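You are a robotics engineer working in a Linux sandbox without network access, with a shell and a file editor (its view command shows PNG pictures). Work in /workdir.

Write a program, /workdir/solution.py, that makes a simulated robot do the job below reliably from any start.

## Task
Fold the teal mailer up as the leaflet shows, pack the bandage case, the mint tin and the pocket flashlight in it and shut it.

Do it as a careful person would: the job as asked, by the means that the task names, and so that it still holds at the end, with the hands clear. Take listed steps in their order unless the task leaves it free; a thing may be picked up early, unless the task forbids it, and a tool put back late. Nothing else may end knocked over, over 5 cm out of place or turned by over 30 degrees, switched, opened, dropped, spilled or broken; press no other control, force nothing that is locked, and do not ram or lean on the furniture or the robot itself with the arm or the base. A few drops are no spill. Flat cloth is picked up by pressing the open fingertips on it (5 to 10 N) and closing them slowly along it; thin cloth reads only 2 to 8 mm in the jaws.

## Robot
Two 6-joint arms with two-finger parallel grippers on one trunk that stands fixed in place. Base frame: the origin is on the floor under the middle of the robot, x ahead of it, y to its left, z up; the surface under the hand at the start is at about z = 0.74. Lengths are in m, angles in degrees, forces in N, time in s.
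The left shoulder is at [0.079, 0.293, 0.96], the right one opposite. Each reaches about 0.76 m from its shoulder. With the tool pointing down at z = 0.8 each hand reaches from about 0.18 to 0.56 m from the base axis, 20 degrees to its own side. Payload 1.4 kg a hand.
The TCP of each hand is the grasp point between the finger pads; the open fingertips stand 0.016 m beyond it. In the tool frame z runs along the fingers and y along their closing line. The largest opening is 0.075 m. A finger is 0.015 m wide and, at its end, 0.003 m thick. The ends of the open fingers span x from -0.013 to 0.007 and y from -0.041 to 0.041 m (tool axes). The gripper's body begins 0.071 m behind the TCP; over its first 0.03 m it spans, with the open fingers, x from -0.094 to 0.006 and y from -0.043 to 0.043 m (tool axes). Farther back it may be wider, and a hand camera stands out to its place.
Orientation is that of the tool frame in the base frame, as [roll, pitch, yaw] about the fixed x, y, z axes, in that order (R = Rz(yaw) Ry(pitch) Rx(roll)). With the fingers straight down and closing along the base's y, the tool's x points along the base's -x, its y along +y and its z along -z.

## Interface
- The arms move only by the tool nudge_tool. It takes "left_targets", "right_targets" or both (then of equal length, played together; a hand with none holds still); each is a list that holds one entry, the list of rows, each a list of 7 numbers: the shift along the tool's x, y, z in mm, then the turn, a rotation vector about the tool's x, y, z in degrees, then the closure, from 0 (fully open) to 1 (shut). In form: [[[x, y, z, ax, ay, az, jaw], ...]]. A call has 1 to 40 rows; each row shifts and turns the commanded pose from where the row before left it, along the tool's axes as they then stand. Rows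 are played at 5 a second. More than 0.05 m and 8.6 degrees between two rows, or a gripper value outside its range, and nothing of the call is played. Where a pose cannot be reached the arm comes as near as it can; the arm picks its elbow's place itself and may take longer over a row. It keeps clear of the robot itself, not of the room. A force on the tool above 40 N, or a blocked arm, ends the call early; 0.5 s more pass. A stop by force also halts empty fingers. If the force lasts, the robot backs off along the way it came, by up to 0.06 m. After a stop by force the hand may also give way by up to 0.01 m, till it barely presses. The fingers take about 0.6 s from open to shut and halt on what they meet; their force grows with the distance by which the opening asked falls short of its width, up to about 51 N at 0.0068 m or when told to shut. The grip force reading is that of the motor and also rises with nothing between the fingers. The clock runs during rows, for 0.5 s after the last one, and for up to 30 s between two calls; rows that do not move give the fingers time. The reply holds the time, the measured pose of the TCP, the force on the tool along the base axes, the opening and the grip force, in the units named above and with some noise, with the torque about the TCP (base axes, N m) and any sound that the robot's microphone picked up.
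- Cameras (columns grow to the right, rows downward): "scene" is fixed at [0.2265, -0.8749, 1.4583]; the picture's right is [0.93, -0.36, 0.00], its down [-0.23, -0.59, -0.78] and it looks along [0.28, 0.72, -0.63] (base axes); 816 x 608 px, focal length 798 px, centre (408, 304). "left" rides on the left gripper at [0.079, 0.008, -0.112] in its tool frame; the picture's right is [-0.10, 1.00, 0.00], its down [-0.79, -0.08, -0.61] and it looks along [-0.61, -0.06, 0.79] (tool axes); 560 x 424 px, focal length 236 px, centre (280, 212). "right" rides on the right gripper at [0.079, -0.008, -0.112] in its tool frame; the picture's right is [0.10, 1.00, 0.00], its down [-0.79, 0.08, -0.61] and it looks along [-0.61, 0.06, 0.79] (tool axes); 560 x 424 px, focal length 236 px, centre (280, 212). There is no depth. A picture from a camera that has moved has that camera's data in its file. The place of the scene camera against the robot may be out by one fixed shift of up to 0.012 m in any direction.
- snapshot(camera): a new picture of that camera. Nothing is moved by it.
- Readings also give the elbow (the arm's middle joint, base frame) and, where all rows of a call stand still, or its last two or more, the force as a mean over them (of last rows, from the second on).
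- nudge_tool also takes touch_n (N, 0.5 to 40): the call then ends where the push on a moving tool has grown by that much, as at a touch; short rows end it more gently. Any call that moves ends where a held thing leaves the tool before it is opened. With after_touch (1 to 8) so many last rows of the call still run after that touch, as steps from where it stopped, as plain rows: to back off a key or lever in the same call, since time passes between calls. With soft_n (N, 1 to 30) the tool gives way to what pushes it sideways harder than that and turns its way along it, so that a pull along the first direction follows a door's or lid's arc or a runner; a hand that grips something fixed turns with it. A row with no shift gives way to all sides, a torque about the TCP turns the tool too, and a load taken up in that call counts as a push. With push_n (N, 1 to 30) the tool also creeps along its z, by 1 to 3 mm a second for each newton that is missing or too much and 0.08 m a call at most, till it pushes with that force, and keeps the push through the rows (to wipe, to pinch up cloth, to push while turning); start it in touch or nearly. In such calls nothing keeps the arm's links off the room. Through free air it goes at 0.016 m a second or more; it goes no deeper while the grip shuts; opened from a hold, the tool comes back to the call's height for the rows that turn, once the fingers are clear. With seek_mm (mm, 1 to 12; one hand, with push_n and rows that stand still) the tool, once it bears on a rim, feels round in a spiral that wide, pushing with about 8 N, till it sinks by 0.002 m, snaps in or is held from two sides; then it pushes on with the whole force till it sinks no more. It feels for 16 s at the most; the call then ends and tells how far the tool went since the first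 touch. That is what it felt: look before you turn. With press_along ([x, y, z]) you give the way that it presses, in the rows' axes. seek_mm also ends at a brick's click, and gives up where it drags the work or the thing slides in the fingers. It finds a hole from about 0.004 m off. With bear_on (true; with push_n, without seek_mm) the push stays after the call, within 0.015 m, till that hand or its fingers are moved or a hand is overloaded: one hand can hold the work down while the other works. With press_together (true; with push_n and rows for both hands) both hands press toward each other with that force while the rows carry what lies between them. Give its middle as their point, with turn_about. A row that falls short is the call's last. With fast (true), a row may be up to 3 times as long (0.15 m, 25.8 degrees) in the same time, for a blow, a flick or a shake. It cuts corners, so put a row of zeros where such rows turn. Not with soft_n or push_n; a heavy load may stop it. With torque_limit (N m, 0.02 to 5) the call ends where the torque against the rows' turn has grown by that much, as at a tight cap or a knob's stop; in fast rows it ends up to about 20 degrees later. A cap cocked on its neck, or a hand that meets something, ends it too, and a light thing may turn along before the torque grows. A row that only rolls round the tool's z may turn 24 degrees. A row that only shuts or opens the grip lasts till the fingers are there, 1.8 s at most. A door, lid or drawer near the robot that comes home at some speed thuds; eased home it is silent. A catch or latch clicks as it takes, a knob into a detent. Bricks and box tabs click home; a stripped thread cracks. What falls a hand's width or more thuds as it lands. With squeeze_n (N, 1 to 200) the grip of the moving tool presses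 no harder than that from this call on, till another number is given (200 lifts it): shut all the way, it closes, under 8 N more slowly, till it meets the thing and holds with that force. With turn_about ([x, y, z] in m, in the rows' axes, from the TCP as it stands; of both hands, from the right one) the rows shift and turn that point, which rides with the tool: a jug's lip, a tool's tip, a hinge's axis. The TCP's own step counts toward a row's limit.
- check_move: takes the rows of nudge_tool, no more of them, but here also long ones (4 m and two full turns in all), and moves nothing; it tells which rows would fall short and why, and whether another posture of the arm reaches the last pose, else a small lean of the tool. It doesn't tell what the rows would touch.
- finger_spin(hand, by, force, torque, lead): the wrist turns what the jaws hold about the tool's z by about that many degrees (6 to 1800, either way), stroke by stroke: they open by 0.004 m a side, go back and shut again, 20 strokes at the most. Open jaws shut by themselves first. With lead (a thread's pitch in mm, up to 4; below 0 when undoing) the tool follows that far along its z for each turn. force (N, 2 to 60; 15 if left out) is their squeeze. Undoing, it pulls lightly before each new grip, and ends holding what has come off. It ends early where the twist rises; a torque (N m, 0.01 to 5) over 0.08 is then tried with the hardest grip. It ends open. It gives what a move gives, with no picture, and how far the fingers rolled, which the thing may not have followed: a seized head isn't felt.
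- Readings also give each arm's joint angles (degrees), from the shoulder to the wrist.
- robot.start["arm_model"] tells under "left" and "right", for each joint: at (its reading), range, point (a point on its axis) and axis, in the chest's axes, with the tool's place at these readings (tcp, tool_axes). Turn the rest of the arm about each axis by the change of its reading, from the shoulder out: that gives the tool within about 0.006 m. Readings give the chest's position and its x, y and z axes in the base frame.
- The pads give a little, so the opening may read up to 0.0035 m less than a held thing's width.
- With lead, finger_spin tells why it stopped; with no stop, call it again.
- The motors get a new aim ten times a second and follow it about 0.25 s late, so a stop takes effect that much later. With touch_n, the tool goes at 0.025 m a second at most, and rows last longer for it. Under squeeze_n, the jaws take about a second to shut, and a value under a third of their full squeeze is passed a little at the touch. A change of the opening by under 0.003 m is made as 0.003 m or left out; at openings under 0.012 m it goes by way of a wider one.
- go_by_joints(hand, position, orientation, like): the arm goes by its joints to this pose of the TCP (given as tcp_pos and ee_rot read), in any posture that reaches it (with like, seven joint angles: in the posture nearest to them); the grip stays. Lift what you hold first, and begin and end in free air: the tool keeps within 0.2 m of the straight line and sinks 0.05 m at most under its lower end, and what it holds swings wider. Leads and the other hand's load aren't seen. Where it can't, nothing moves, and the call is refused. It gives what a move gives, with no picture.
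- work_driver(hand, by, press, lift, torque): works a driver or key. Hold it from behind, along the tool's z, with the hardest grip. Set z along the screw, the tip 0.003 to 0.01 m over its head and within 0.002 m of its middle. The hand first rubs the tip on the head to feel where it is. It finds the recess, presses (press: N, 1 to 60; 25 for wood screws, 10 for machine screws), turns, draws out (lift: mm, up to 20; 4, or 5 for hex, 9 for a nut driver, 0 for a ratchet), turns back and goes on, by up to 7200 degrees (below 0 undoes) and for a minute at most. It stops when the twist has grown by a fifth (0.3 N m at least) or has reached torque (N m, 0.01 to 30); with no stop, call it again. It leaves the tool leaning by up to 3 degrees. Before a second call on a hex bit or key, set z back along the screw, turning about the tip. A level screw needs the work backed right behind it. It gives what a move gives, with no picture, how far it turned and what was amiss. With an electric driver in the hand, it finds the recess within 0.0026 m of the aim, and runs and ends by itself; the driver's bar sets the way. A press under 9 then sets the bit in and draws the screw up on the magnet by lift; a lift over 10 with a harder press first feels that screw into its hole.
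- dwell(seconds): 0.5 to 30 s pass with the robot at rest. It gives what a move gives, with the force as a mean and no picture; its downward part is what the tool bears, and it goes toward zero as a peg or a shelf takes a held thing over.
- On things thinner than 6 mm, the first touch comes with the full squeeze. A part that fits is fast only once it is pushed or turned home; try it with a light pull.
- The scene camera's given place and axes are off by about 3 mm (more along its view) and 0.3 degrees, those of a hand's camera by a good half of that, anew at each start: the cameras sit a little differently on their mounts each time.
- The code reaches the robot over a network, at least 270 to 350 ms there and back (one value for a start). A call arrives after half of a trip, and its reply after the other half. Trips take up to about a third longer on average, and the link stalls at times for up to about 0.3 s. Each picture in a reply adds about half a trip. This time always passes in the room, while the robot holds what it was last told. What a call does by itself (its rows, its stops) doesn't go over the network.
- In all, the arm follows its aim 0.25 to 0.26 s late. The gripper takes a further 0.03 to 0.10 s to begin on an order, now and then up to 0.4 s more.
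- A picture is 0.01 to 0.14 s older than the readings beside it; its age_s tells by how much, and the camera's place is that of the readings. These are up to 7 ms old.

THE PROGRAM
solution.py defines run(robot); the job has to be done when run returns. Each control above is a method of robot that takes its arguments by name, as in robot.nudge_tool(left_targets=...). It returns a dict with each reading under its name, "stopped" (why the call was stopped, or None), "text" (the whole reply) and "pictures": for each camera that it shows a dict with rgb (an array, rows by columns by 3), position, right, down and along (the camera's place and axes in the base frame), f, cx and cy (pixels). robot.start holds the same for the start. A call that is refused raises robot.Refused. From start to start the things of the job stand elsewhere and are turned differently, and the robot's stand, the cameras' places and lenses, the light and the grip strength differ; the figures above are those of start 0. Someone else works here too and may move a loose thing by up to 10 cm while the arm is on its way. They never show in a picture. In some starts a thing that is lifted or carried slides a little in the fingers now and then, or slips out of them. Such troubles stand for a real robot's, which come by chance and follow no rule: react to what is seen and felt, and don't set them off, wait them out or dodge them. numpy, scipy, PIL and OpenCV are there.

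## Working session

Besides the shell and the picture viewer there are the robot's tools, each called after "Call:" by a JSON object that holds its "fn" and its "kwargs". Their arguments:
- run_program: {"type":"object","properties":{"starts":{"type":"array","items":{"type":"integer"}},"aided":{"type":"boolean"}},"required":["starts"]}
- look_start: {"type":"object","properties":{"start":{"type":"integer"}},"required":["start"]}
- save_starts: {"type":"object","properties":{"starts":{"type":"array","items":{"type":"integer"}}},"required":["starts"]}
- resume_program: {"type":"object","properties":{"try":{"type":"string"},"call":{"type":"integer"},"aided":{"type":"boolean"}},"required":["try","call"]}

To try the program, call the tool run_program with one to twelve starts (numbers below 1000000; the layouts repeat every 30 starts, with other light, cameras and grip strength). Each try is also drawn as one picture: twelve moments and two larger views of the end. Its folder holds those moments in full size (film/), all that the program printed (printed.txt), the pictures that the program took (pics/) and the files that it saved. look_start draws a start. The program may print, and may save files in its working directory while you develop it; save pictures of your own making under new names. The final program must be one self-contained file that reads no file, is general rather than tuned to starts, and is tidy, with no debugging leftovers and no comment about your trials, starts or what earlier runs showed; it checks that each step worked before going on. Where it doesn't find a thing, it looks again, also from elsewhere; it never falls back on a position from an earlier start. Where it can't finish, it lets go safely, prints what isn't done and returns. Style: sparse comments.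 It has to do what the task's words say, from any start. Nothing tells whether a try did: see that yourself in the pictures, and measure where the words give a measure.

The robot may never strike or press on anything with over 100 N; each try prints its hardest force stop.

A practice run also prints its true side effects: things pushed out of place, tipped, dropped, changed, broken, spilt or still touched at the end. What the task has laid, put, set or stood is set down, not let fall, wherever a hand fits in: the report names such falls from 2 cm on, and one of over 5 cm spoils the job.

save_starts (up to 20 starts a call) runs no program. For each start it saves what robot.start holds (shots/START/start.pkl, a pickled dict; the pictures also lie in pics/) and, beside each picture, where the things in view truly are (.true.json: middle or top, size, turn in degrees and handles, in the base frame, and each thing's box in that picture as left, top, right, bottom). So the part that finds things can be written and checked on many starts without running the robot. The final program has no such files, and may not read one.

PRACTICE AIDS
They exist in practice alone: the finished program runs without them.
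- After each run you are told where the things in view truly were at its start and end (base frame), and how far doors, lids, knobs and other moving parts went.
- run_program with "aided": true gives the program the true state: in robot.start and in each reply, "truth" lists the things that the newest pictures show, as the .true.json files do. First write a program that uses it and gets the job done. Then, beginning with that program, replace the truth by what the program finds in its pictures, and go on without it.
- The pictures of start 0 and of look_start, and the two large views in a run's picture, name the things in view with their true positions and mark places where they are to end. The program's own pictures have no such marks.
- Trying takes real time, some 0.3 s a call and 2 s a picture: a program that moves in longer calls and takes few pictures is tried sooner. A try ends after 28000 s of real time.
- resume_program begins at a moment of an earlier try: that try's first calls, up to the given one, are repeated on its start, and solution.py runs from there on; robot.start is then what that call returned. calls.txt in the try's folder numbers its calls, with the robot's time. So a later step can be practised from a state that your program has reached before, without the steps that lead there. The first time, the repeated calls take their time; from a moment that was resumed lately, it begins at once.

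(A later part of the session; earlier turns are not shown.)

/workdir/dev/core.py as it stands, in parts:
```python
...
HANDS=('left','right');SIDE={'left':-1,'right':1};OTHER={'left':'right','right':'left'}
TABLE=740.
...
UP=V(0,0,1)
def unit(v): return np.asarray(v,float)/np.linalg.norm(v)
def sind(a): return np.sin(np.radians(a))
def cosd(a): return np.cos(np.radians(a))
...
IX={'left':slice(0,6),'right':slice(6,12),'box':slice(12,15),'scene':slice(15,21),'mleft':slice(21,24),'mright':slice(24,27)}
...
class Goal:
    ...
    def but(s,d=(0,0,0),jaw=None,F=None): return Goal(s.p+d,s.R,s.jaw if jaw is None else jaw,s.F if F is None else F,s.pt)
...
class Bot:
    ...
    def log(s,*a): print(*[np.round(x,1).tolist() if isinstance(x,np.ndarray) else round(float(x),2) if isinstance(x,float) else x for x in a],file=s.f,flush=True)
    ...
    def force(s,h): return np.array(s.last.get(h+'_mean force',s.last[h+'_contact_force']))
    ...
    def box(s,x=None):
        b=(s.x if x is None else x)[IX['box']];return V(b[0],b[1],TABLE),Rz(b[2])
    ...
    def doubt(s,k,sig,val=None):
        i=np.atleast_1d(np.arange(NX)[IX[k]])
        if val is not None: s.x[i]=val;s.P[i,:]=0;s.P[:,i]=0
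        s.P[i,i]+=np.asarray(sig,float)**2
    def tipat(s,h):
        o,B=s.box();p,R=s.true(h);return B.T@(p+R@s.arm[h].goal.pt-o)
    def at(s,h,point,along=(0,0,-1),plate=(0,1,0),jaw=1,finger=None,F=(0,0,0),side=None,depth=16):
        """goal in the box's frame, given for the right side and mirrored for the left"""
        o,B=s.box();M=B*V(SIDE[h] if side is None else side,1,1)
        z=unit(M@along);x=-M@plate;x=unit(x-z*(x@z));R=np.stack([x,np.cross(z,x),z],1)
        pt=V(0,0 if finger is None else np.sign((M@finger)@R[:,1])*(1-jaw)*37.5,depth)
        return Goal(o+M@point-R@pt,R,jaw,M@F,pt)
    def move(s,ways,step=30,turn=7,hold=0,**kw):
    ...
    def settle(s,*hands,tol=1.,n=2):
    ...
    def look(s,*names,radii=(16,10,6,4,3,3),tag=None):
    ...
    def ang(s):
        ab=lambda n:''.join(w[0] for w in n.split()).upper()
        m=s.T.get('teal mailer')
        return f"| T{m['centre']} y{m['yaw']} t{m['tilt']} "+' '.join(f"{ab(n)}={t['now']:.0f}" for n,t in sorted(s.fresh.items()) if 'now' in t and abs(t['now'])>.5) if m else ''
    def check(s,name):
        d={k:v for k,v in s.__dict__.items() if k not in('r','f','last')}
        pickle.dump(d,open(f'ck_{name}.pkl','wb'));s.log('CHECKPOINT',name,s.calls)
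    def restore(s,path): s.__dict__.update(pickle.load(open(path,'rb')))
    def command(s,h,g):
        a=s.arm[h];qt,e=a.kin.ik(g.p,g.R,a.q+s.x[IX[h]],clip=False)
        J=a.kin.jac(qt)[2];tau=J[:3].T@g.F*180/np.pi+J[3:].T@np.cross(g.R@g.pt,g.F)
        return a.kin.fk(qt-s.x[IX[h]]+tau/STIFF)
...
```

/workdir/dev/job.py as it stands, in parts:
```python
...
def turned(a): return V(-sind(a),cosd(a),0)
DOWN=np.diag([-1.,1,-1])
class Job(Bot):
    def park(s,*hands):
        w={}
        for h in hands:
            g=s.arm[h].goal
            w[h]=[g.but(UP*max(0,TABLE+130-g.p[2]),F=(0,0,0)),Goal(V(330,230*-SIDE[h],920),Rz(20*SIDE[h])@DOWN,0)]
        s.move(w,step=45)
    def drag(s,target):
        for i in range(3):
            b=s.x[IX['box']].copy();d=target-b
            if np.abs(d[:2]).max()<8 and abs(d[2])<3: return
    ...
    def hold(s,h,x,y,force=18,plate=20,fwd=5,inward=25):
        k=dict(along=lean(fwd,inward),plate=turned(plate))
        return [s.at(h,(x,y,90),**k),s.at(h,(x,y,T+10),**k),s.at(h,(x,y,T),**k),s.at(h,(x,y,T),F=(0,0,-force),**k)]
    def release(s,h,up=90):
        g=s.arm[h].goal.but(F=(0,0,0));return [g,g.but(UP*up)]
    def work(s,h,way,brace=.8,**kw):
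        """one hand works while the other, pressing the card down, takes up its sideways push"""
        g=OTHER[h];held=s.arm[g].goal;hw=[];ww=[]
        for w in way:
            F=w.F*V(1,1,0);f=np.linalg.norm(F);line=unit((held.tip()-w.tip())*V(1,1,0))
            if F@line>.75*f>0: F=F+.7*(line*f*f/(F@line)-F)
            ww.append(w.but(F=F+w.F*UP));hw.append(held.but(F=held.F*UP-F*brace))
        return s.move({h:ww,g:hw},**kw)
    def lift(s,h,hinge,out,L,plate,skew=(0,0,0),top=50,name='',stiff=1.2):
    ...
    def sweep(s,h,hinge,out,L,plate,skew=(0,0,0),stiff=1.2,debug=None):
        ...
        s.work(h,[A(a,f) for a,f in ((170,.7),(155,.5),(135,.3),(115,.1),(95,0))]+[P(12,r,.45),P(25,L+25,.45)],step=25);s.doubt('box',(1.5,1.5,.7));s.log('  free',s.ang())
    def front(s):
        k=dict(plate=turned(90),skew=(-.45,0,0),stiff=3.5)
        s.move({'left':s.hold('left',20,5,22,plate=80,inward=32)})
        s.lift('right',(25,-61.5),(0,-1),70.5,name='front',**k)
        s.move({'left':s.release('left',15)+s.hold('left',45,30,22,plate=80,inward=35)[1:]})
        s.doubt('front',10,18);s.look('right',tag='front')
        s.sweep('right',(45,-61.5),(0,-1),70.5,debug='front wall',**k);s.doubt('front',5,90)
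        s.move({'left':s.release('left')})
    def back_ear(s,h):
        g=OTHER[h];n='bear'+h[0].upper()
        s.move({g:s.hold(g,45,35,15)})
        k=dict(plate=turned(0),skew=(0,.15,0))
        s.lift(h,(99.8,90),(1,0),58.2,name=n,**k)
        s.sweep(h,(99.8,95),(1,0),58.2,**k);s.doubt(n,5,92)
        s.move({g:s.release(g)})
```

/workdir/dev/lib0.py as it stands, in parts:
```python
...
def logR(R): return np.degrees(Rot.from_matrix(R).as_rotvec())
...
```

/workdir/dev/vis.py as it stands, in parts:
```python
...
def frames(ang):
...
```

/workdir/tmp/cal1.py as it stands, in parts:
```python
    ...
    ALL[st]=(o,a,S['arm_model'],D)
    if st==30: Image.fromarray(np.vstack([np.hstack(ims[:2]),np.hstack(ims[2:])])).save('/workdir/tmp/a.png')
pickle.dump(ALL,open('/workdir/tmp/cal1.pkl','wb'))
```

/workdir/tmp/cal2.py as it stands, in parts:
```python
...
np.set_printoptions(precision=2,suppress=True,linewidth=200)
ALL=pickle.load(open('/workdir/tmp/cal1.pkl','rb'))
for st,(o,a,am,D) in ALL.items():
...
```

```bash
cd /workdir; d=$(ls -d runs/*|tail -1); cat $d/log.txt
```

```text
(0, 20, 45, 45) (20, 0.45) every row is in reach
(0, 20, 45, 45) (20, 0.7) every row is in reach
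(0, 20, 45, 45) (40, 0.45) every row is in reach
(0, 20, 80, 45) (20, 0.45) every row is in reach
(0, 20, 80, 45) (20, 0.7) every row is in reach
(0, 20, 80, 45) (40, 0.45) every row is in reach
(0, 20, 20, 45) (20, 0.45) every row is in reach
(0, 20, 20, 45) (20, 0.7) every row is in reach
(0, 20, 20, 45) (40, 0.45) every row is in reach
(-20, 20, 80, 45) (20, 0.45) every row is in reach
(-20, 20, 80, 45) (20, 0.7) every row is in reach
(-20, 20, 80, 45) (40, 0.45) every row is in reach
(-20, 20, 45, 45) (20, 0.45) every row is in reach
(-20, 20, 45, 45) (20, 0.7) every row is in reach
(-20, 20, 45, 45) (40, 0.45) every row is in reach
(0, 20, -30, 45) (20, 0.45) every row is in reach
(0, 20, -30, 45) (20, 0.7) every row is in reach
(0, 20, -30, 45) (40, 0.45) every row is in reach
(0, 20, 120, 45) (20, 0.45) every row is in reach
(0, 20, 120, 45) (20, 0.7) every row is in reach
(0, 20, 120, 45) (40, 0.45) every row is in reach
(0, 20, 80, 55) (20, 0.45) every row is in reach
(0, 20, 80, 55) (20, 0.7) every row is in reach
(0, 20, 80, 55) (40, 0.45) every row is in reach
```

```bash
cd /workdir; python - <<'E'
import re
t=open('dev/job.py').read()
a=t.index("    def front(s):");b=t.index("    def back_ear")
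t=t[:a]+'''    def front(s):
        k=dict(plate=turned(90),skew=(-.25,0,0),stiff=3.5)
        s.move({'left':s.hold('left',0,20,22,plate=50,inward=46)})
        s.lift('right',(22,-61.5),(0,-1),70.5,name='front',**k)
        s.doubt('front',10,18);s.look('right',tag='front')
        k['skew']=(-.5,0,0)
        s.sweep('right',(45,-61.5),(0,-1),70.5,debug='front wall',**k);s.doubt('front',5,90)
        s.move({'left':s.release('left')})
'''+t[b:]
open('dev/job.py','w').write(t)
E
cat > solution.py <<'E'
import sys; sys.path.insert(0,'/workdir/dev')
from job import *
def run(robot):
    s=Job(robot);s.restore('/workdir/runs/022_start30/ck_bears.pkl')
    s.front();s.park(*HANDS);s.look('scene',*HANDS,tag='end');s.log(s.ang());s.check('front')
E
```

```text
(no output)
```

Call:
{"fn": "resume_program", "kwargs": {"try": "022_start30", "call": 34, "aided": true}}

```text
start 30: the program ran to its end; ended at 128 s after 37 calls; force stops 0; side effects: none; picture: runs/024_start30/film.png
truly, at the start (base frame, m): teal mailer middle [0.404, -0.029, 0.741], turned -96.0 degrees; bandage case middle [0.353, 0.296, 0.748], turned 60.0 degrees; teal mailer inside top [0.408, -0.029, 0.743], turned -96.0 degrees; mint tin middle [0.558, 0.266, 0.748], turned 144.0 degrees; pocket flashlight middle [0.424, -0.342, 0.748], turned -22.0 degrees; teal mailer left front ear middle [0.323, 0.108, 0.741], turned to -0.0 degrees (shut 90.0, open 0.0); teal mailer right front ear middle [0.295, -0.145, 0.741], turned to -0.0 degrees (shut 90.0, open 0.0); teal mailer front wall middle [0.308, -0.018, 0.741], turned to 0.0 degrees (shut 90.0, open 0.0); teal mailer right outer wall middle [0.389, -0.167, 0.741], turned to 0.0 degrees (shut 90.0, open 0.0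); teal mailer left outer wall middle [0.42, 0.109, 0.741], turned to 0.0 degrees (shut 90.0, open 0.0); teal mailer left wall top middle [0.424, 0.148, 0.741], turned to 0.0 degrees (shut 90.0, open 0.0); teal mailer right wall top middle [0.385, -0.206, 0.741], turned to 0.0 degrees (shut 90.0, open 0.0); teal mailer left inner wall middle [0.428, 0.186, 0.741], turned to 0.0 degrees (shut 90.0, open 0.0); teal mailer right inner wall middle [0.38, -0.244, 0.741], turned to 0.0 degrees (shut 90.0, open 0.0); teal mailer right back ear middle [0.485, -0.166, 0.741], turned to 0.0 degrees (shut 90.0, open 0.0); teal mailer back wall middle [0.501, -0.04, 0.741], turned to -0.0 degrees (shut 90.0, open 0.0)
truly, at the end (base frame, m): teal mailer middle [0.425, -0.004, 0.741], turned -92.0 degrees; bandage case middle [0.353, 0.296, 0.748], turned 60.0 degrees; mint tin middle [0.558, 0.266, 0.748], turned 144.0 degrees; pocket flashlight middle [0.424, -0.342, 0.748], turned -22.0 degrees; teal mailer right inner wall middle [0.419, -0.22, 0.742], turned to -0.0 degrees (shut 90.0, open 0.0); teal mailer right front ear middle [0.326, -0.129, 0.742], turned to 0.0 degrees (shut 90.0, open 0.0); teal mailer left front ear middle [0.333, 0.126, 0.742], turned to 0.0 degrees (shut 90.0, open 0.0); teal mailer right wall top middle [0.42, -0.182, 0.742], turned to 0.0 degrees (shut 90.0, open 0.0); teal mailer left inner wall middle [0.431, 0.212, 0.742], turned to -0.0 degrees (shut 90.0, open 0.0); teal mailer right outer wall middle [0.422, -0.143, 0.742], turned to 0.0 degrees (shut 90.0, open 0.0); teal mailer left wall top middle [0.43, 0.174, 0.742], turned to 0.0 degrees (shut 90.0, open 0.0); teal mailer left outer wall middle [0.429, 0.135, 0.742], turned to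 0.0 degrees (shut 90.0, open 0.0); teal mailer right back ear middle [0.518, -0.104, 0.769], turned to 94.8 degrees (shut 90.0, open 0.0); teal mailer front wall middle [0.329, -0.001, 0.742], turned to 1.3 degrees (shut 90.0, open 0.0); teal mailer left back ear middle [0.524, 0.091, 0.769], turned to 94.9 degrees (shut 90.0, open 0.0); teal mailer back wall middle [0.523, -0.007, 0.741], turned to -0.0 degrees (shut 90.0, open 0.0)
truly, parts that move: teal mailer left front ear turns from 90 (shut) to 0 (open) degrees: -0 at the start, -0 to -0 on the way, 0 at the end; teal mailer right front ear turns from 90 (shut) to 0 (open) degrees: -0 at the start, -0 to -0 on the way, 0 at the end; teal mailer front wall turns from 90 (shut) to 0 (open) degrees: 0 at the start, 0 to 1.3 on the way, 1.3 at the end; teal mailer right outer wall turns from 90 (shut) to 0 (open) degrees: 0 at the start, 0 to 0 on the way, 0 at the end; teal mailer left outer wall turns from 90 (shut) to 0 (open) degrees: 0 at the start, 0 to 0 on the way, 0 at the end; teal mailer left wall top turns from 90 (shut) to 0 (open) degrees: 0 at the start, 0 to 0.1 on the way, 0 at the end; teal mailer right wall top turns from 90 (shut) to 0 (open) degrees: 0 at the start, 0 to 0 on the way, 0 at the end; teal mailer left inner wall turns from 90 (shut) to 0 (open) degrees: 0 at the start, 0 to 0 on the way, -0 at the end
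```

```bash
cd /workdir; d=$(ls -d runs/*|tail -1); cat $d/log.txt | cut -c1-200
```

```text
look front [(81, 159)] med 0.19 box [420.0, -8.3, -92.3] bearR=91 bearL=92
EXTRA stopped in row 9 (left hand) the arm was blocked (hand on something outside); the commanded pose is now the measured one
STOP stopped in row 9 (left hand): the arm was blocked (hand on something outside); the commanded pose is now the measured one
   push r,z,side [36.6, 6.9, -1.1] F [3.4, -9.7, 0.2] | T[0.412, -0.006, 0.741] y-92.0 t0 LBE=95 RBE=95
look front [(86, 159)] med 0.19 box [420.0, -8.3, -92.4] bearR=91 bearL=92
   push r,z,side [64.7, 0.6, -2.0] F [1.4, -9.1, -0.1] | T[0.414, -0.006, 0.741] y-92.0 t0 LBE=95 RBE=95
   lift r,z,side [-8.5, 66.7, 12.5] F [0.3, -0.2, -0.8] | T[0.425, -0.004, 0.741] y-92.0 t0 FW=1 LBE=95 RBE=95
look front [(40, 157)] med 0.49 box [420.6, -8.7, -91.9] front=28 bearR=91 bearL=92
a 1.3 tip r,n [17.5, 28.8] F r,t [-1.3, -1.8] | T[0.425, -0.004, 0.741] y-92.0
a 1.3 tip r,n [-6.1, 53.8] F r,t [-0.3, 2.0] | T[0.425, -0.004, 0.741] y-92.0
a 1.3 tip r,n [-17.8, 62.6] F r,t [-0.6, 1.7] | T[0.425, -0.004, 0.741] y-92.0
a 1.3 tip r,n [-29.6, 74.8] F r,t [-0.0, 1.7] | T[0.425, -0.004, 0.741] y-92.0
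a 1.3 tip r,n [-40.7, 84.4] F r,t [-0.6, 1.7] | T[0.425, -0.004, 0.741] y-92.0
a 1.3 tip r,n [-53.2, 79.5] F r,t [-2.5, -0.3] | T[0.425, -0.004, 0.741] y-92.0
a 1.3 tip r,n [-62.3, 70.5] F r,t [-2.5, -0.3] | T[0.425, -0.004, 0.741] y-92.0
a 1.3 tip r,n [-61.6, 43.4] F r,t [-2.5, -0.1] | T[0.425, -0.004, 0.741] y-92.0
a 1.3 tip r,n [-59.6, 24.9] F r,t [-1.7, -0.1] | T[0.425, -0.004, 0.741] y-92.0
a 1.3 tip r,n [-57.6, 14.9] F r,t [-3.3, -2.8] | T[0.425, -0.004, 0.741] y-92.0
a 1.3 tip r,n [-59.6, 12.9] F r,t [-3.5, -7.1] | T[0.425, -0.004, 0.741] y-92.0
a 1.3 tip r,n [-59.5, 10.0] F r,t [-4.8, -11.8] | T[0.425, -0.004, 0.741] y-92.0
  flat [43.4, -1.8, 8.7] | T[0.425, -0.004, 0.741] y-92.0 t0 FW=1 LBE=95 RBE=95
  free | T[0.425, -0.004, 0.741] y-92.0 t0 FW=1 LBE=95 RBE=95
look end [(209, 388), (142, 370), (188, 368)] med 0.22 box [431.3, -5.9, -91.5] front=90 bearR=91 bearL=92
| T[0.425, -0.004, 0.741] y-92.0 t0 FW=1 LBE=95 RBE=95
CHECKPOINT front 71
```

```bash
cd /workdir; cat runs/021_start30/solution.py; cut -c1-170 runs/021_start30/log.txt | head -50; tail -n +36 runs/024_start30/calls.txt | head -8 | cut -c1-300
```

```text
import sys; sys.path.insert(0,'/workdir/dev')
from job import *
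def run(robot):
    s=Job(robot);s.restore('/workdir/runs/019_start30/ck_bears.pkl')
    s.move({'left':s.hold('left',55,25,22,plate=70,inward=30)})
    h='right';hinge=V(50,-61.5,0);out=V(0,-1,0);L=70.5;B=s.box()[1]
    def P(r,z,F=(0,0,0),t=.2,j=0): return s.at(h,hinge+out*r+UP*z,unit(-UP-out*t+V(-.45,0,0)),turned(90),j,out,F)
    def lg(t):
        a=s.fresh['front wall']['now'];F=-B.T@s.force(h);d=s.tipat(h)-hinge;e=out*cosd(a)+UP*sind(a);n=UP*cosd(a)-out*sind(a)
        s.log(t,'a',a,'tip r,n',V(d@e,d@n),'F r,t',V(F@e,F@n),s.ang()[:32])
    s.move({h:[P(L+8,80),P(L+6,12)]},step=45);s.look(h)
    s.move({h:[P(L+4,4),P(L+4,0,-UP*3)]})
    held=s.arm['left'].goal
    s.move({h:[P(L,0,-UP*3-out*9)],'left':[held.but(F=held.F+B@out*7)]},hold=2);lg('push')
    for a in (0,3,6,10,15,20,30,40,50):
        e=out*cosd(a)+UP*sind(a);n=UP*cosd(a)-out*sind(a)
        s.move({h:[P((L-2)*cosd(a),(L-2)*sind(a)-3,-e*9+n*min(a/3,2))]},hold=2);lg(a)
    s.move({h:[s.arm[h].goal.but(F=(0,0,0)),P(L+5,60)],'left':[held]});lg('rest')
    s.move({h:[P(L+3,50,t=.3,j=1),P(L+3,8,t=.3,j=1)]});r=L-17
    def E(a,f=2.5): return P(L*cosd(a)+1,max(4,L*sind(a)-16),-out*f,.3,1)
    def A(a,f=3): return P(r*cosd(a)+3*sind(a),r*sind(a)+T-5*cosd(a)*(a>90),f*(UP*cosd(a)-out*sind(a)),.3*min(1,(180-a)/90),1)
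    for a in (25,40,55,70): s.move({h:[E(a)]},hold=2);lg(a)
    for a in (90,110,130,150,165,178): s.move({h:[A(a)]},hold=2);lg(a)
    s.move({h:[A(180,9)]},hold=2);lg(180)
    for a in (170,155,135,115,95,80): s.move({h:[A(a,0)]},hold=2);lg(a)
    s.move({h:[P(25,L+35,t=.3,j=1)],'left':s.release('left')});s.doubt('front',5,92);s.doubt('box',(3,3,1))
    s.park(*HANDS);s.look('scene',*HANDS,tag='end');s.log(s.ang());s.check('front')
push a 0.4 tip r,n [64.4, -3.8] F r,t [-8.5, 0.3] | T[0.378, 0.001, 0.741] y-91.0 
0 a 0.7 tip r,n [63.3, -3.7] F r,t [-10.1, -0.5] | T[0.378, 0.001, 0.741] y-90.0 
3 a 1.7 tip r,n [62.9, -3.3] F r,t [-7.3, 3.2] | T[0.379, 0.001, 0.741] y-90.0 
6 a 5.2 tip r,n [61.5, -2.7] F r,t [-6.9, 3.7] | T[0.379, 0.0, 0.741] y-90.0 t0
10 a 7.2 tip r,n [61.0, -2.5] F r,t [-7.1, 4.0] | T[0.38, 0.0, 0.741] y-90.0 t0 
15 a 11.2 tip r,n [60.2, -1.6] F r,t [-6.5, 4.7] | T[0.38, 0.0, 0.741] y-89.0 t0 
20 a 14.1 tip r,n [57.9, -0.1] F r,t [-5.5, 6.0] | T[0.382, -0.001, 0.741] y-88.0
30 a 21.1 tip r,n [56.4, 2.2] F r,t [-4.2, 6.1] | T[0.383, -0.001, 0.741] y-88.0
40 a 27.7 tip r,n [55.4, 4.6] F r,t [-3.4, 6.3] | T[0.384, -0.002, 0.741] y-87.0
50 a 33.7 tip r,n [56.1, 6.1] F r,t [-2.4, 5.5] | T[0.384, -0.002, 0.741] y-87.0
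rest a 12.5 tip r,n [86.9, 42.8] F r,t [2.7, 0.4] | T[0.384, -0.002, 0.741] y-87.0
25 a 13.6 tip r,n [60.6, 1.5] F r,t [-1.6, 2.6] | T[0.384, -0.002, 0.741] y-87.0
40 a 22.5 tip r,n [61.3, 5.3] F r,t [-1.4, 3.6] | T[0.384, -0.002, 0.741] y-87.0
55 a 13.1 tip r,n [40.4, 41.1] F r,t [-0.7, 1.4] | T[0.385, -0.002, 0.741] y-86.0
70 a 13.1 tip r,n [22.5, 56.1] F r,t [-0.4, 1.2] | T[0.385, -0.002, 0.741] y-86.0
90 a 13.1 tip r,n [-2.1, 68.0] F r,t [-2.1, -0.2] | T[0.385, -0.002, 0.741] y-86.0
110 a 13.1 tip r,n [-18.5, 66.5] F r,t [-1.8, 0.1] | T[0.385, -0.002, 0.741] y-86.0
130 a 13.1 tip r,n [-32.0, 55.5] F r,t [-1.9, 0.4] | T[0.385, -0.002, 0.741] y-86.0
150 a 13.1 tip r,n [-41.9, 41.7] F r,t [-2.0, 0.0] | T[0.385, -0.002, 0.741] y-86.0
165 a 13.1 tip r,n [-45.6, 27.3] F r,t [-2.1, -0.1] | T[0.385, -0.002, 0.741] y-86.0
178 a 13.1 tip r,n [-45.6, 14.6] F r,t [-2.5, -0.6] | T[0.385, -0.002, 0.741] y-86.0
180 a 13.1 tip r,n [-45.6, 13.4] F r,t [-3.0, -6.8] | T[0.385, -0.002, 0.741] y-86.0
170 a 13.1 tip r,n [-45.7, 24.6] F r,t [2.3, 0.3] | T[0.385, -0.002, 0.741] y-86.0
155 a 13.1 tip r,n [-38.3, 37.9] F r,t [2.2, -0.1] | T[0.385, -0.002, 0.741] y-86.0
135 a 13.1 tip r,n [-24.9, 50.1] F r,t [2.1, 0.2] | T[0.385, -0.002, 0.741] y-86.0
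115 a 13.1 tip r,n [-8.1, 55.2] F r,t [1.9, 0.4] | T[0.385, -0.002, 0.741] y-86.0
95 a 13.1 tip r,n [8.8, 54.9] F r,t [1.8, 0.0] | T[0.385, -0.002, 0.741] y-86.0
80 a 13.1 tip r,n [23.9, 50.3] F r,t [2.0, 0.3] | T[0.385, -0.002, 0.741] y-86.0
look end [(214, 397), (199, 379), (206, 371)] med 0.22 box [390.2, -2.6, -86.2] front=92 bearR=91 bearL=87
| T[0.385, -0.002, 0.741] y-86.0 t0 FW=13 LBE=94 RBE=94
CHECKPOINT front 76
36 74.5 s nudge_tool
37 76.0 s nudge_tool
38 76.3 s snapshot
39 77.8 s nudge_tool
40 78.8 s nudge_tool
41 79.9 s nudge_tool
42 83.1 s nudge_tool
43 84.4 s nudge_tool
```

```bash
cd /workdir; cat > tmp/off.py <<'E'
import sys,pickle; sys.path.insert(0,'/workdir/dev')
from job import *
def offline(ck):
    s=Job.__new__(Job);s.restore(ck);return s
if __name__=='__main__':
  s=offline('runs/022_start30/ck_bears.pkl')
  for x,y,f,pl,inw,br,fwd in [(55,25,22,70,30,7,5),(0,20,22,50,46,0,5),(0,20,22,50,46,7,5),(20,5,22,80,32,7,5),(45,35,15,20,25,0,5),(0,20,18,50,40,7,5),(0,20,18,50,40,7,-10),(0,20,18,50,40,7,20)]:
    g=s.hold('left',x,y,f,plate=pl,inward=inw,fwd=fwd)[-1];g=g.but(F=g.F+V(-br,0,0))
    p,R=s.command('left',g);p0,R0=s.command('left',g.but(F=(0,0,0)))
    k=s.arm['left'].kin;q=k.ik(p,R)[0];q0=k.ik(p0,R0)[0]
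    print((x,y,f,pl,inw,br,fwd),(p-p0).round(),np.linalg.norm(p-p0).round(),np.linalg.norm(logR(R0.T@R)).round(),(q-q0).round(1),q0.round())
E
python tmp/off.py
```

```text
(55, 25, 22, 70, 30, 7, 5) [-120.   60.  -58.] 146.0 29.0 [ 1.3  7.9  5.7 14.5  2.4  1. ] [ 27.  48.  92.  26.  65. -40.]
(0, 20, 22, 50, 46, 0, 5) [-59.  65. -84.] 122.0 21.0 [-0.   7.2  3.9  7.3 12.6 -2.8] [26. 53. 91. 13. 50. -6.]
(0, 20, 22, 50, 46, 7, 5) [-113.   68.  -81.] 155.0 29.0 [ 1.6  8.2  5.6 15.1  8.3 -1.6] [26. 53. 91. 13. 50. -6.]
(20, 5, 22, 80, 32, 7, 5) [-125.   73.  -60.] 157.0 31.0 [ 1.4  7.9  5.8 16.2  1.3  1.6] [ 32.  45.  97.  20.  65. -45.]
(45, 35, 15, 20, 25, 0, 5) [-31.  33. -50.] 67.0 11.0 [ 0.   4.8  2.6  1.7  5.9 -1.4] [25. 55. 78. 35. 69.  8.]
(0, 20, 18, 50, 40, 7, 5) [-102.   57.  -65.] 134.0 26.0 [ 1.6  6.9  5.  13.7  4.5 -0.7] [28. 52. 88. 19. 56. -9.]
(0, 20, 18, 50, 40, 7, -10) [-74.  47. -66.] 110.0 20.0 [ 1.6  6.9  4.4  8.   7.5 -1.4] [ 26.  63.  66.  43.  50. -15.]
(0, 20, 18, 50, 40, 7, 20) [-129.   70.  -71.] 163.0 31.0 [ 1.6  6.9  5.4 18.6  1.   0.2] [ 31.  45. 104.  -2.  65.  -8.]
```

```bash
cd /workdir; python - <<'E'
t=open('dev/job.py').read()
a=t.index("    def front(s):");b=t.index("    def back_ear")
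t=t[:a]+'''    def fold(s,h,hinge,out,L,plate,skew=(0,0,0),stiff=1.2,name='',debug=None,brace=.4,free=999):
        hinge,out=V(*hinge,0),V(*out,0);push=4.5+1.3*stiff;mirror=V(SIDE[h],1,1);r=L-19;g=OTHER[h]
        def P(r,z,F=(0,0,0),t=.22,jaw=0): return s.at(h,hinge+out*r+UP*z,unit(-UP-out*t+V(*skew)),plate,jaw,out,F)
        e=lambda a:out*cosd(a)+UP*sind(a)
        def A(a): return P((L-2)*cosd(a),(L-2)*sind(a)-1,-e(a)*push+e(a+90)*stiff*min(a/12,1),.22+a/400)
        def S(a,f=1): return P(r*cosd(a),r*sind(a)+(a-90)/90*2*T,f*stiff*(.75+a/170)*e(a+90),.45-.3*(a-90)/90,.55)
        def where(t):
            d=s.tipat(h)*mirror-hinge
            if debug:
                a=s.fresh[debug]['now'];F=-s.box()[1].T@s.force(h)*mirror;s.log('  ',t,'a',a,'tip r,n',V(d@e(a),d@e(a+90)),'F r,t',V(F@e(a),F@e(a+90)),s.ang()[:34])
            return np.hypot(d@out,d[2])
        def go(w,**k):
            for u in ([x] for x in w) if debug else [w]:
                if g in s.held: s.work(h,u,brace,hold=2,**k)
                else: s.move({h:u},hold=2,**k)
                rad=where('')
            return rad
        s.move({h:[P(L+8,80)]},step=45)
        for attempt in range(3):
            s.move({h:[P(L+6,12)]});s.look(h,tag=name)
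            s.move({h:[P(L+4,4)]});s.settle(h)
            ok=go([P(L+3,0),P(L+3,0,-UP*5),P(L,0,-UP*5-out*push)],step=4)>L-14
            if ok: ok=go([P(L,0,-UP*2-out*push)]+[A(a) for a in (0,2,4,6,9,12,16,21,27,34,42,50,60,70)],step=50)>L-22
            if ok: break
            go([s.arm[h].goal.but(F=(0,0,0)),P(L+12,30)]);s.doubt('box',(1.5,1.5,.7))
        else: return False
        go([S(a) for a in (90,105,120,135)],step=15)
        if free<999: s.move({g:s.release(g)})
        go([S(a) for a in (150,165,178)]+[S(180,1+4/(1.8*stiff))],step=15)
        go([S(a,f) for a,f in ((170,.7),(155,.5),(135,.3),(115,.1),(95,0))]+[P(12,r,t=.45,jaw=.55),P(25,L+25,t=.45,jaw=.55)],step=25)
        s.doubt('box',(3,3,1));return True
    def front(s):
        s.move({'left':s.hold('left',0,30,20,plate=45,inward=36,fwd=-8)})
        s.fold('right',(22,-61.5),(0,-1),70.5,turned(90),(-.3,0,0),3.5,'front','front wall',free=135);s.doubt('front',5,90)
'''+t[b:]
t=t.replace("""        return [s.at(h,(x,y,90),**k),s.at(h,(x,y,T+10),**k),s.at(h,(x,y,T),**k),s.at(h,(x,y,T),F=(0,0,-force),**k)]""","""        s.held={**s.held,h:s.at(h,(x,y,T),F=(0,0,-force),**k)}
        return [s.at(h,(x,y,90),**k),s.at(h,(x,y,T+10),**k),s.at(h,(x,y,T),**k),s.held[h]]""")
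t=t.replace("g=s.arm[h].goal.but(F=(0,0,0));return [g,g.but(UP*up)]","g=s.arm[h].goal.but(F=(0,0,0));s.held={k:v for k,v in s.held.items() if k!=h};return [g,g.but(UP*up)]")
t=t.replace("held=s.arm[g].goal;","held=s.held[g];").replace("class Job(Bot):\n","class Job(Bot):\n    held={}\n")
open('dev/job.py','w').write(t)
E
```

```text
(no output)
```

Call:
{"fn": "resume_program", "kwargs": {"try": "022_start30", "call": 34, "aided": true}}

```text
start 30: the program ran to its end; ended at 135 s after 45 calls; force stops 0; side effects: none; picture: runs/025_start30/film.png
truly, at the start (base frame, m): teal mailer middle [0.404, -0.029, 0.741], turned -96.0 degrees; bandage case middle [0.353, 0.296, 0.748], turned 60.0 degrees; teal mailer inside top [0.408, -0.029, 0.743], turned -96.0 degrees; mint tin middle [0.558, 0.266, 0.748], turned 144.0 degrees; pocket flashlight middle [0.424, -0.342, 0.748], turned -22.0 degrees; teal mailer left front ear middle [0.323, 0.108, 0.741], turned to -0.0 degrees (shut 90.0, open 0.0); teal mailer right front ear middle [0.295, -0.145, 0.741], turned to -0.0 degrees (shut 90.0, open 0.0); teal mailer front wall middle [0.308, -0.018, 0.741], turned to 0.0 degrees (shut 90.0, open 0.0); teal mailer right outer wall middle [0.389, -0.167, 0.741], turned to 0.0 degrees (shut 90.0, open 0.0); teal mailer left outer wall middle [0.42, 0.109, 0.741], turned to 0.0 degrees (shut 90.0, open 0.0); teal mailer left wall top middle [0.424, 0.148, 0.741], turned to 0.0 degrees (shut 90.0, open 0.0); teal mailer right wall top middle [0.385, -0.206, 0.741], turned to 0.0 degrees (shut 90.0, open 0.0); teal mailer left inner wall middle [0.428, 0.186, 0.741], turned to 0.0 degrees (shut 90.0, open 0.0); teal mailer right inner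 wall middle [0.38, -0.244, 0.741], turned to 0.0 degrees (shut 90.0, open 0.0); teal mailer right back ear middle [0.485, -0.166, 0.741], turned to 0.0 degrees (shut 90.0, open 0.0); teal mailer back wall middle [0.501, -0.04, 0.741], turned to -0.0 degrees (shut 90.0, open 0.0)
truly, at the end (base frame, m): teal mailer middle [0.445, 0.005, 0.742], turned -94.0 degrees; bandage case middle [0.353, 0.296, 0.748], turned 60.0 degrees; mint tin middle [0.558, 0.267, 0.748], turned 143.0 degrees; pocket flashlight middle [0.424, -0.342, 0.748], turned -22.0 degrees; teal mailer left front ear middle [0.377, 0.138, 0.772], turned to -1.2 degrees (shut 90.0, open 0.0); teal mailer right front ear middle [0.358, -0.117, 0.772], turned to -1.2 degrees (shut 90.0, open 0.0); teal mailer right inner wall middle [0.429, -0.211, 0.742], turned to -0.0 degrees (shut 90.0, open 0.0); teal mailer right wall top middle [0.432, -0.173, 0.742], turned to 0.0 degrees (shut 90.0, open 0.0); teal mailer left inner wall middle [0.461, 0.22, 0.742], turned to -0.0 degrees (shut 90.0, open 0.0); teal mailer right outer wall middle [0.434, -0.134, 0.742], turned to 0.0 degrees (shut 90.0, open 0.0); teal mailer left wall top middle [0.458, 0.182, 0.742], turned to 0.0 degrees (shut 90.0, open 0.0); teal mailer left outer wall middle [0.455, 0.143, 0.742], turned to 0.0 degrees (shut 90.0, open 0.0); teal mailer front wall middle [0.367, 0.01, 0.773], turned to 62.7 degrees (shut 90.0, open 0.0); teal mailer right back ear middle [0.533, -0.1, 0.769], turned to 94.7 degrees (shut 90.0, open 0.0); teal mailer left back ear middle [0.548, 0.095, 0.769], turned to 94.8 degrees (shut 90.0, open 0.0); teal mailer back wall middle [0.542, -0.003, 0.742], turned to -0.0 degrees (shut 90.0, open 0.0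)
truly, parts that move: teal mailer left front ear turns from 90 (shut) to 0 (open) degrees: -0 at the start, -1.9 to -0 on the way, -1.2 at the end; teal mailer right front ear turns from 90 (shut) to 0 (open) degrees: -0 at the start, -1.9 to -0 on the way, -1.2 at the end; teal mailer front wall turns from 90 (shut) to 0 (open) degrees: 0 at the start, 0 to 135.4 on the way, 62.7 at the end; teal mailer right outer wall turns from 90 (shut) to 0 (open) degrees: 0 at the start, 0 to 0 on the way, 0 at the end; teal mailer left outer wall turns from 90 (shut) to 0 (open) degrees: 0 at the start, 0 to 0 on the way, 0 at the end; teal mailer left wall top turns from 90 (shut) to 0 (open) degrees: 0 at the start, 0 to 0.1 on the way, 0 at the end; teal mailer right wall top turns from 90 (shut) to 0 (open) degrees: 0 at the start, 0 to 0 on the way, 0 at the end; teal mailer left inner wall turns from 90 (shut) to 0 (open) degrees: 0 at the start, 0 to 0 on the way, -0 at the end
```

```bash
cd /workdir; d=$(ls -d runs/*|tail -1); cat $d/log.txt | cut -c1-200
```

```text
look front [(98, 158)] med 0.23 box [419.9, -8.5, -92.3] bearR=91 bearL=95
    a 0.0 tip r,n [71.8, 1.7] F r,t [-0.1, -0.9] | T[0.411, -0.006, 0.741] y-92.0 t
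    a 0.0 tip r,n [77.5, -7.2] F r,t [-0.4, -0.9] | T[0.411, -0.006, 0.741] y-92.0 t
    a 0.2 tip r,n [64.6, -5.0] F r,t [-9.8, -0.3] | T[0.411, -0.006, 0.741] y-92.0 t
    a 1.2 tip r,n [64.3, -4.8] F r,t [-8.8, 1.0] | T[0.411, -0.006, 0.741] y-92.0 t
    a 1.5 tip r,n [64.0, -4.8] F r,t [-10.2, 0.7] | T[0.411, -0.006, 0.741] y-92.0 t
    a 3.3 tip r,n [63.7, -4.1] F r,t [-8.3, 3.0] | T[0.412, -0.006, 0.741] y-92.0 t
    a 5.6 tip r,n [63.6, -4.0] F r,t [-7.1, 3.5] | T[0.412, -0.006, 0.741] y-92.0 t
    a 7.8 tip r,n [63.7, -3.6] F r,t [-6.2, 3.9] | T[0.412, -0.006, 0.741] y-92.0 t
    a 10.7 tip r,n [63.5, -3.1] F r,t [-5.9, 4.4] | T[0.412, -0.006, 0.741] y-92.0 t
    a 13.5 tip r,n [63.5, -2.6] F r,t [-6.0, 4.7] | T[0.412, -0.006, 0.741] y-92.0 t
    a 16.4 tip r,n [63.1, -2.1] F r,t [-6.3, 5.0] | T[0.412, -0.006, 0.741] y-92.0 t
    a 19.6 tip r,n [63.0, -1.5] F r,t [-6.2, 5.7] | T[0.412, -0.006, 0.741] y-92.0 t
    a 26.3 tip r,n [63.1, -0.7] F r,t [-5.6, 5.9] | T[0.412, -0.006, 0.741] y-92.0 t
    a 31.9 tip r,n [62.9, 0.0] F r,t [-5.8, 5.9] | T[0.412, -0.006, 0.741] y-92.0 t
    a 37.9 tip r,n [63.1, 0.9] F r,t [-5.8, 5.5] | T[0.412, -0.006, 0.741] y-92.0 t
    a 45.2 tip r,n [62.8, 1.4] F r,t [-5.2, 5.5] | T[0.412, -0.006, 0.741] y-92.0 t
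    a 52.6 tip r,n [62.4, 1.9] F r,t [-4.2, 5.2] | T[0.412, -0.006, 0.741] y-92.0 t
    a 60.4 tip r,n [60.8, 2.1] F r,t [-3.0, 4.9] | T[0.412, -0.006, 0.741] y-92.0 t
    a 97.0 tip r,n [58.9, 1.1] F r,t [-1.7, 2.8] | T[0.412, -0.006, 0.741] y-92.0 t
    a 109.9 tip r,n [58.3, 1.8] F r,t [0.3, 5.9] | T[0.412, -0.006, 0.741] y-92.0 t
    a 124.0 tip r,n [58.8, 1.0] F r,t [1.4, 5.3] | T[0.412, -0.006, 0.741] y-92.0 t
    a 135.4 tip r,n [58.6, 0.5] F r,t [1.5, 6.6] | T[0.412, -0.006, 0.741] y-92.0 t
    a 79.4 tip r,n [35.7, 67.8] F r,t [-9.6, 5.7] | T[0.479, 0.007, 0.742] y-90.0 t0
EXTRA right hand out of reach, approached as far as the arm can row 1 (row 1: the arm would meet the other arm; short by 0.019 m and 5.0 degrees)
STOP None
    a 79.4 tip r,n [38.1, 84.7] F r,t [-9.4, 4.2] | T[0.479, 0.007, 0.742] y-90.0 t0
EXTRA right hand out of reach, approached as far as the arm can row 1 (row 1: the arm would meet the other arm; short by 0.022 m and 4.0 degrees)
STOP None
    a 79.4 tip r,n [38.0, 84.8] F r,t [-9.4, 5.8] | T[0.479, 0.007, 0.742] y-90.0 t0
EXTRA right hand out of reach, approached as far as the arm can row 1 (row 1: the arm would meet the other arm; short by 0.026 m and 6.0 degrees)
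STOP None
    a 79.4 tip r,n [38.1, 84.9] F r,t [-9.7, 4.6] | T[0.479, 0.007, 0.742] y-90.0 t0
EXTRA right hand out of reach, approached as far as the arm can row 1 (row 1: the arm would meet the other arm; short by 0.03 m and 6.0 degrees)
STOP None
    a 79.4 tip r,n [38.1, 85.0] F r,t [-9.1, 4.8] | T[0.479, 0.007, 0.742] y-90.0 t0
EXTRA right hand out of reach, approached as far as the arm can row 1 (row 1: the arm would meet the other arm; short by 0.021 m and 4.0 degrees)
STOP None
    a 79.4 tip r,n [38.2, 85.1] F r,t [-9.8, 4.9] | T[0.48, 0.007, 0.742] y-90.0 t0 
    a 74.4 tip r,n [15.3, 42.0] F r,t [-0.9, -0.2] | T[0.48, 0.007, 0.742] y-90.0 t0 
    a 65.7 tip r,n [13.1, 24.7] F r,t [1.8, -1.6] | T[0.472, 0.005, 0.742] y-91.0 t0
    a 65.0 tip r,n [26.3, 8.1] F r,t [1.7, -1.2] | T[0.456, 0.005, 0.742] y-93.0 t0
    a 62.7 tip r,n [34.4, -3.6] F r,t [1.5, -1.4] | T[0.445, 0.005, 0.742] y-94.0 t0
    a 62.7 tip r,n [78.6, 6.7] F r,t [1.2, 0.5] | T[0.445, 0.005, 0.742] y-94.0 t0
look end [(41, 378), (103, 371), (126, 377)] med 0.68 box [430.1, -0.2, -92.6] front=92 bearR=91 bearL=95
| T[0.445, 0.005, 0.742] y-94.0 t0 FW=63 LBE=95 LFE=-1 RBE=95 RFE=-1
CHECKPOINT front 79
```

```bash
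cd /workdir; cat > tmp/geo.py <<'E'
import sys; sys.path.insert(0,'/workdir/dev'); sys.path.insert(0,'/workdir/tmp')
from job import *
from off import offline
from scipy.spatial import cKDTree
def boxpts(x,y,z,d=5):
    g=np.stack(np.meshgrid(*[np.linspace(a,b,max(2,int((b-a)/d)+1)) for a,b in(x,y,z)],indexing='ij'),-1)
    m=np.ones(g.shape[:3],bool);m[1:-1,1:-1,1:-1]=False;return g[m]
def capsule(a,b,r,d=7):
    L=np.linalg.norm(b-a);e=(b-a)/max(L,1e-6);u=unit(np.cross(e,[.3,.5,.81]));v=np.cross(e,u)
    return np.array([a+e*t+r*(u*np.cos(p)+v*np.sin(p)) for t in np.linspace(0,L,int(L/d)+2) for p in np.linspace(0,6.28,int(6.28*r/d),endpoint=False)])
def parts(jaw):
    F=[]
    for z in np.arange(16,-66,-2.5):
        x0=np.interp(-z,[-16,-6,8,30,52],[-4,-13,-25,-50,-94]);t=np.interp(-z,[-16,10,60],[2.5,6,24])
        for x in np.linspace(x0,6,int((6-x0)/3)+2): F+=[(x,(1-jaw)*37.5,z),(x,(1-jaw)*37.5+t,z)]
    F=np.array(F)
    return {'f+':F,'f-':F*[1,-1,1],'body':np.vstack([boxpts((-94,6),(-43,43),(-95,-71)),capsule(V(-45,0,-95),V(-45,0,-200),30),boxpts((-115,-15),(-30,30),(-205,-150),8)]),
      'cam':np.vstack([boxpts((76,100),(-18,18),(-133,-109)),capsule(V(-15,0,-121),V(80,0,-121),5,4)])}
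def hand(s,h,g,arm=True):
    D={k:v@g.R.T+g.p for k,v in parts(g.jaw).items()}
    q,e=s.arm[h].kin.ik(g.p,g.R,s.arm[h].q+s.x[IX[h]],clip=False);P=s.arm[h].kin.fk(q,True)[3];lim=s.arm[h].kin.lim
    D['arm']=np.vstack([capsule(P[2],P[3],35,10),capsule(P[3],P[4],35,10)])
    return D,q,e,min((q-lim[:,0]).min(),(lim[:,1]-q).min())
def card(s,ang):
    o,B=s.box();F=frames(ang);out={}
    for k,m in MODEL.items():
        P=np.array(m[3],np.float32);lo,hi=P.min(0),P.max(0)
        G=np.stack(np.meshgrid(*[np.linspace(a,b,int((b-a)/3)+2) for a,b in zip(lo,hi)]),-1).reshape(-1,2)
        G=G[[cv2.pointPolygonTest(P,tuple(map(float,p)),True)>=-.01 for p in G]]
        out[k]=(np.c_[G,np.full(len(G),T/2)]@F[k][0].T+F[k][1])@B.T+o
    return out
def near(A,Bs,lim):
    r=[]
    for kb,b in Bs.items():
        t=cKDTree(b)
        for ka,a in A.items():
            d=t.query(a,distance_upper_bound=lim)[0].min()
            if d<lim: r.append((d,f'{ka}/{kb} {d:.0f}'))
    return ', '.join(x for _,x in sorted(r))
def report(s,goals,ang=None,lim=15,name='',skip=()):
    H={};t=name
    for h,g in goals.items():
        H[h],q,e,m=hand(s,h,g);A=np.vstack(list(H[h].values()));B=np.vstack([H[h][k] for k in('body','cam','arm')])
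        t+=f' | {h[0]} m{m:.0f}'+(f' UNREACH{e:.0f}' if e>1 else '')+f' x{A[A[:,2]<910][:,0].min():.0f} z{B[:,2].min()-TABLE:.0f}'
        if ang is not None: t+=' '+near(H[h],{k:v for k,v in card(s,ang).items() if k not in skip},lim)
    if len(H)>1: t+=' | hands '+near(H['left'],H['right'],30)
    print(t);return H
def picture(s,H,ang,path='tmp/a.png'):
    o,B=s.box();ims=[]
    for ax in((0,1,2),(0,2,1),(1,2,0)):
        im=np.full((420,480,3),255,np.uint8);pts=[];col=[]
        for k,v in card(s,ang).items(): pts.append(v);col+=[(160,150+hash(k)%80,40)]*len(v)
        for h,D in H.items():
            for k,v in D.items(): pts.append(v);col+=[((200,60,60) if h=='left' else (60,60,200)) if k!='arm' else (170,170,170)]*len(v)
        P=(np.vstack(pts)-o)@B
        for i in np.argsort(P[:,ax[2]]*(-1 if ax[2]==1 else 1)): cv2.circle(im,(int(240+P[i,ax[0]]*.85),int((240 if ax[1]==1 else 400)-P[i,ax[1]]*.85)),1,col[i],-1)
        ims.append(im)
    cv2.imwrite(path,np.hstack(ims))
E
cat > tmp/t1.py <<'E'
from geo import *
s=offline('runs/022_start30/ck_bears.pkl')
out=V(0,-1,0);r=51.5
for hx,hy,pl,inw,fwd in [(0,30,45,36,-8),(0,42,45,36,-12),(0,42,20,36,-12),(0,42,70,36,-15),(0,42,0,36,-12)]:
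  for lx,sk,lp in [(40,.3,90),(40,.5,90),(40,.3,120),(30,.3,140)]:
    a=180;g=s.at('right',V(lx,-61.5,0)+out*r*cosd(a)+UP*(r*sind(a)+5),unit(-UP-out*.15+V(-sk,0,0)),turned(lp),.55,out)
    H=report(s,{'left':s.hold('left',hx,hy,20,pl,fwd,inw)[-1],'right':g},dict(front=172,bearR=94,bearL=94),name=str((hx,hy,pl,inw,fwd,lx,sk,lp)),skip=('base','front'))
E
python tmp/t1.py
```

```text
(0, 30, 45, 36, -8, 40, 0.3, 90) | l m45 x379 z48 body/bearL 6 | r m66 x365 z82  | hands body/f- 1, body/body 3, f-/f- 12
(0, 30, 45, 36, -8, 40, 0.5, 90) | l m45 x379 z48 body/bearL 6 | r m64 x363 z72  | hands body/f- 7, body/body 21, f-/f- 26
(0, 30, 45, 36, -8, 40, 0.3, 120) | l m45 x379 z48 body/bearL 6 | r m38 x322 z79  | hands body/f- 19, f-/f- 23, f+/f- 26, body/body 27
(0, 30, 45, 36, -8, 30, 0.3, 140) | l m45 x379 z48 body/bearL 6 | r m21 x288 z79  | hands f-/f- 16, f+/f- 19, body/f- 26, body/body 30
(0, 42, 45, 36, -12, 40, 0.3, 90) | l m32 x398 z47 body/bearL 7, f+/back 11, f-/back 14 | r m66 x365 z82  | hands body/f- 3, body/body 14, f-/f- 22
(0, 42, 45, 36, -12, 40, 0.5, 90) | l m32 x398 z47 body/bearL 7, f+/back 11, f-/back 14 | r m64 x363 z72  | hands body/f- 18
(0, 42, 45, 36, -12, 40, 0.3, 120) | l m32 x398 z47 body/bearL 7, f+/back 11, f-/back 14 | r m38 x322 z79  | hands 
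(0, 42, 45, 36, -12, 30, 0.3, 140) | l m32 x398 z47 body/bearL 7, f+/back 11, f-/back 14 | r m21 x288 z79  | hands f-/f- 24, f+/f- 27
(0, 42, 20, 36, -12, 40, 0.3, 90) | l m31 x387 z46 body/bearL 2, f+/back 9, f-/back 11 | r m66 x365 z82  | hands body/f- 9, body/body 15, f-/f- 22
(0, 42, 20, 36, -12, 40, 0.5, 90) | l m31 x387 z46 body/bearL 2, f+/back 9, f-/back 11 | r m64 x363 z72  | hands body/f- 19
(0, 42, 20, 36, -12, 40, 0.3, 120) | l m31 x387 z46 body/bearL 2, f+/back 9, f-/back 11 | r m38 x322 z79  | hands f-/f- 29
(0, 42, 20, 36, -12, 30, 0.3, 140) | l m31 x387 z46 body/bearL 2, f+/back 9, f-/back 11 | r m21 x288 z79  | hands f-/f- 23, f+/f- 25
(0, 42, 70, 36, -15, 40, 0.3, 90) | l m29 x429 z50 f+/back 14 | r m66 x365 z82  | hands body/f- 3, body/body 11, f-/f- 21
(0, 42, 70, 36, -15, 40, 0.5, 90) | l m29 x429 z50 f+/back 14 | r m64 x363 z72  | hands body/f- 13, body/body 22
(0, 42, 70, 36, -15, 40, 0.3, 120) | l m29 x429 z50 f+/back 14 | r m38 x322 z79  | hands 
(0, 42, 70, 36, -15, 30, 0.3, 140) | l m29 x429 z50 f+/back 14 | r m21 x288 z79  | hands f-/f- 27, f+/f- 29
(0, 42, 0, 36, -12, 40, 0.3, 90) | l m31 x387 z34 body/bearL 1, f+/back 7, f-/back 9 | r m66 x365 z82  | hands body/f- 20, body/body 23, f-/f- 25
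(0, 42, 0, 36, -12, 40, 0.5, 90) | l m31 x387 z34 body/bearL 1, f+/back 7, f-/back 9 | r m64 x363 z72  | hands body/f- 25
(0, 42, 0, 36, -12, 40, 0.3, 120) | l m31 x387 z34 body/bearL 1, f+/back 7, f-/back 9 | r m38 x322 z79  | hands cam/body 25, cam/f- 26, f-/f- 27, f+/f- 29
(0, 42, 0, 36, -12, 30, 0.3, 140) | l m31 x387 z34 body/bearL 1, f+/back 7, f-/back 9 | r m21 x288 z79  | hands f-/f- 23, f+/f- 24
```

```bash
cd /workdir; python - <<'E'
t=open('dev/job.py').read()
t=t.replace("debug=None,brace=.4,free=999):","debug=None,brace=.4,swing=0):")
t=t.replace("def P(r,z,F=(0,0,0),t=.22,jaw=0): return s.at(h,hinge+out*r+UP*z,unit(-UP-out*t+V(*skew)),plate,jaw,out,F)","def P(r,z,F=(0,0,0),t=.22,jaw=0,u=0): return s.at(h,hinge+out*r+UP*z,unit(-UP-out*t+V(*skew)*(1+u/2)),turned(plate+swing*u),jaw,out,F)")
t=t.replace(".45-.3*(a-90)/90,.55)",".45-.3*(a-90)/90,.55,min(1,(a-90)/60))")
t=t.replace("        if free<999: s.move({g:s.release(g)})\n","")
t=t.replace("""s.move({'left':s.hold('left',0,30,20,plate=45,inward=36,fwd=-8)})
        s.fold('right',(22,-61.5),(0,-1),70.5,turned(90),(-.3,0,0),3.5,'front','front wall',free=135);s.doubt('front',5,90)""","""s.move({'left':s.hold('left',0,37,20,plate=55,inward=36,fwd=-12)})
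        s.fold('right',(35,-61.5),(0,-1),70.5,90,(-.3,0,0),3.5,'front',debug and 'front wall',swing=28);s.doubt('front',5,90)
        s.move({'left':s.release('left')})""").replace("def front(s):","def front(s,debug=False):")
t=t.replace("""        k=dict(plate=turned(0),skew=(0,.15,0))
        s.lift(h,(99.8,90),(1,0),58.2,name=n,**k)
        s.sweep(h,(99.8,95),(1,0),58.2,**k);s.doubt(n,5,92)""","""        s.fold(h,(99.8,92),(1,0),58.2,0,(0,.15,0),1.2,n);s.doubt(n,5,92)""")
t=t.replace("            return np.hypot(d@out,d[2])\n        def go","            else: s.log('  ',name,'r,z',V(d@out,d[2]),s.ang())\n            return np.hypot(d@out,d[2])\n        def go")
open('dev/job.py','w').write(t)
E
cat > solution.py <<'E'
import sys; sys.path.insert(0,'/workdir/dev')
from job import *
def run(robot):
    s=Job(robot);s.restore('/workdir/runs/022_start30/ck_placed.pkl')
    s.front();s.back_ear('right');s.back_ear('left');s.park(*HANDS);s.look('scene',*HANDS,tag='end');s.log(s.ang());s.check('front')
E
```

```text
(no output)
```

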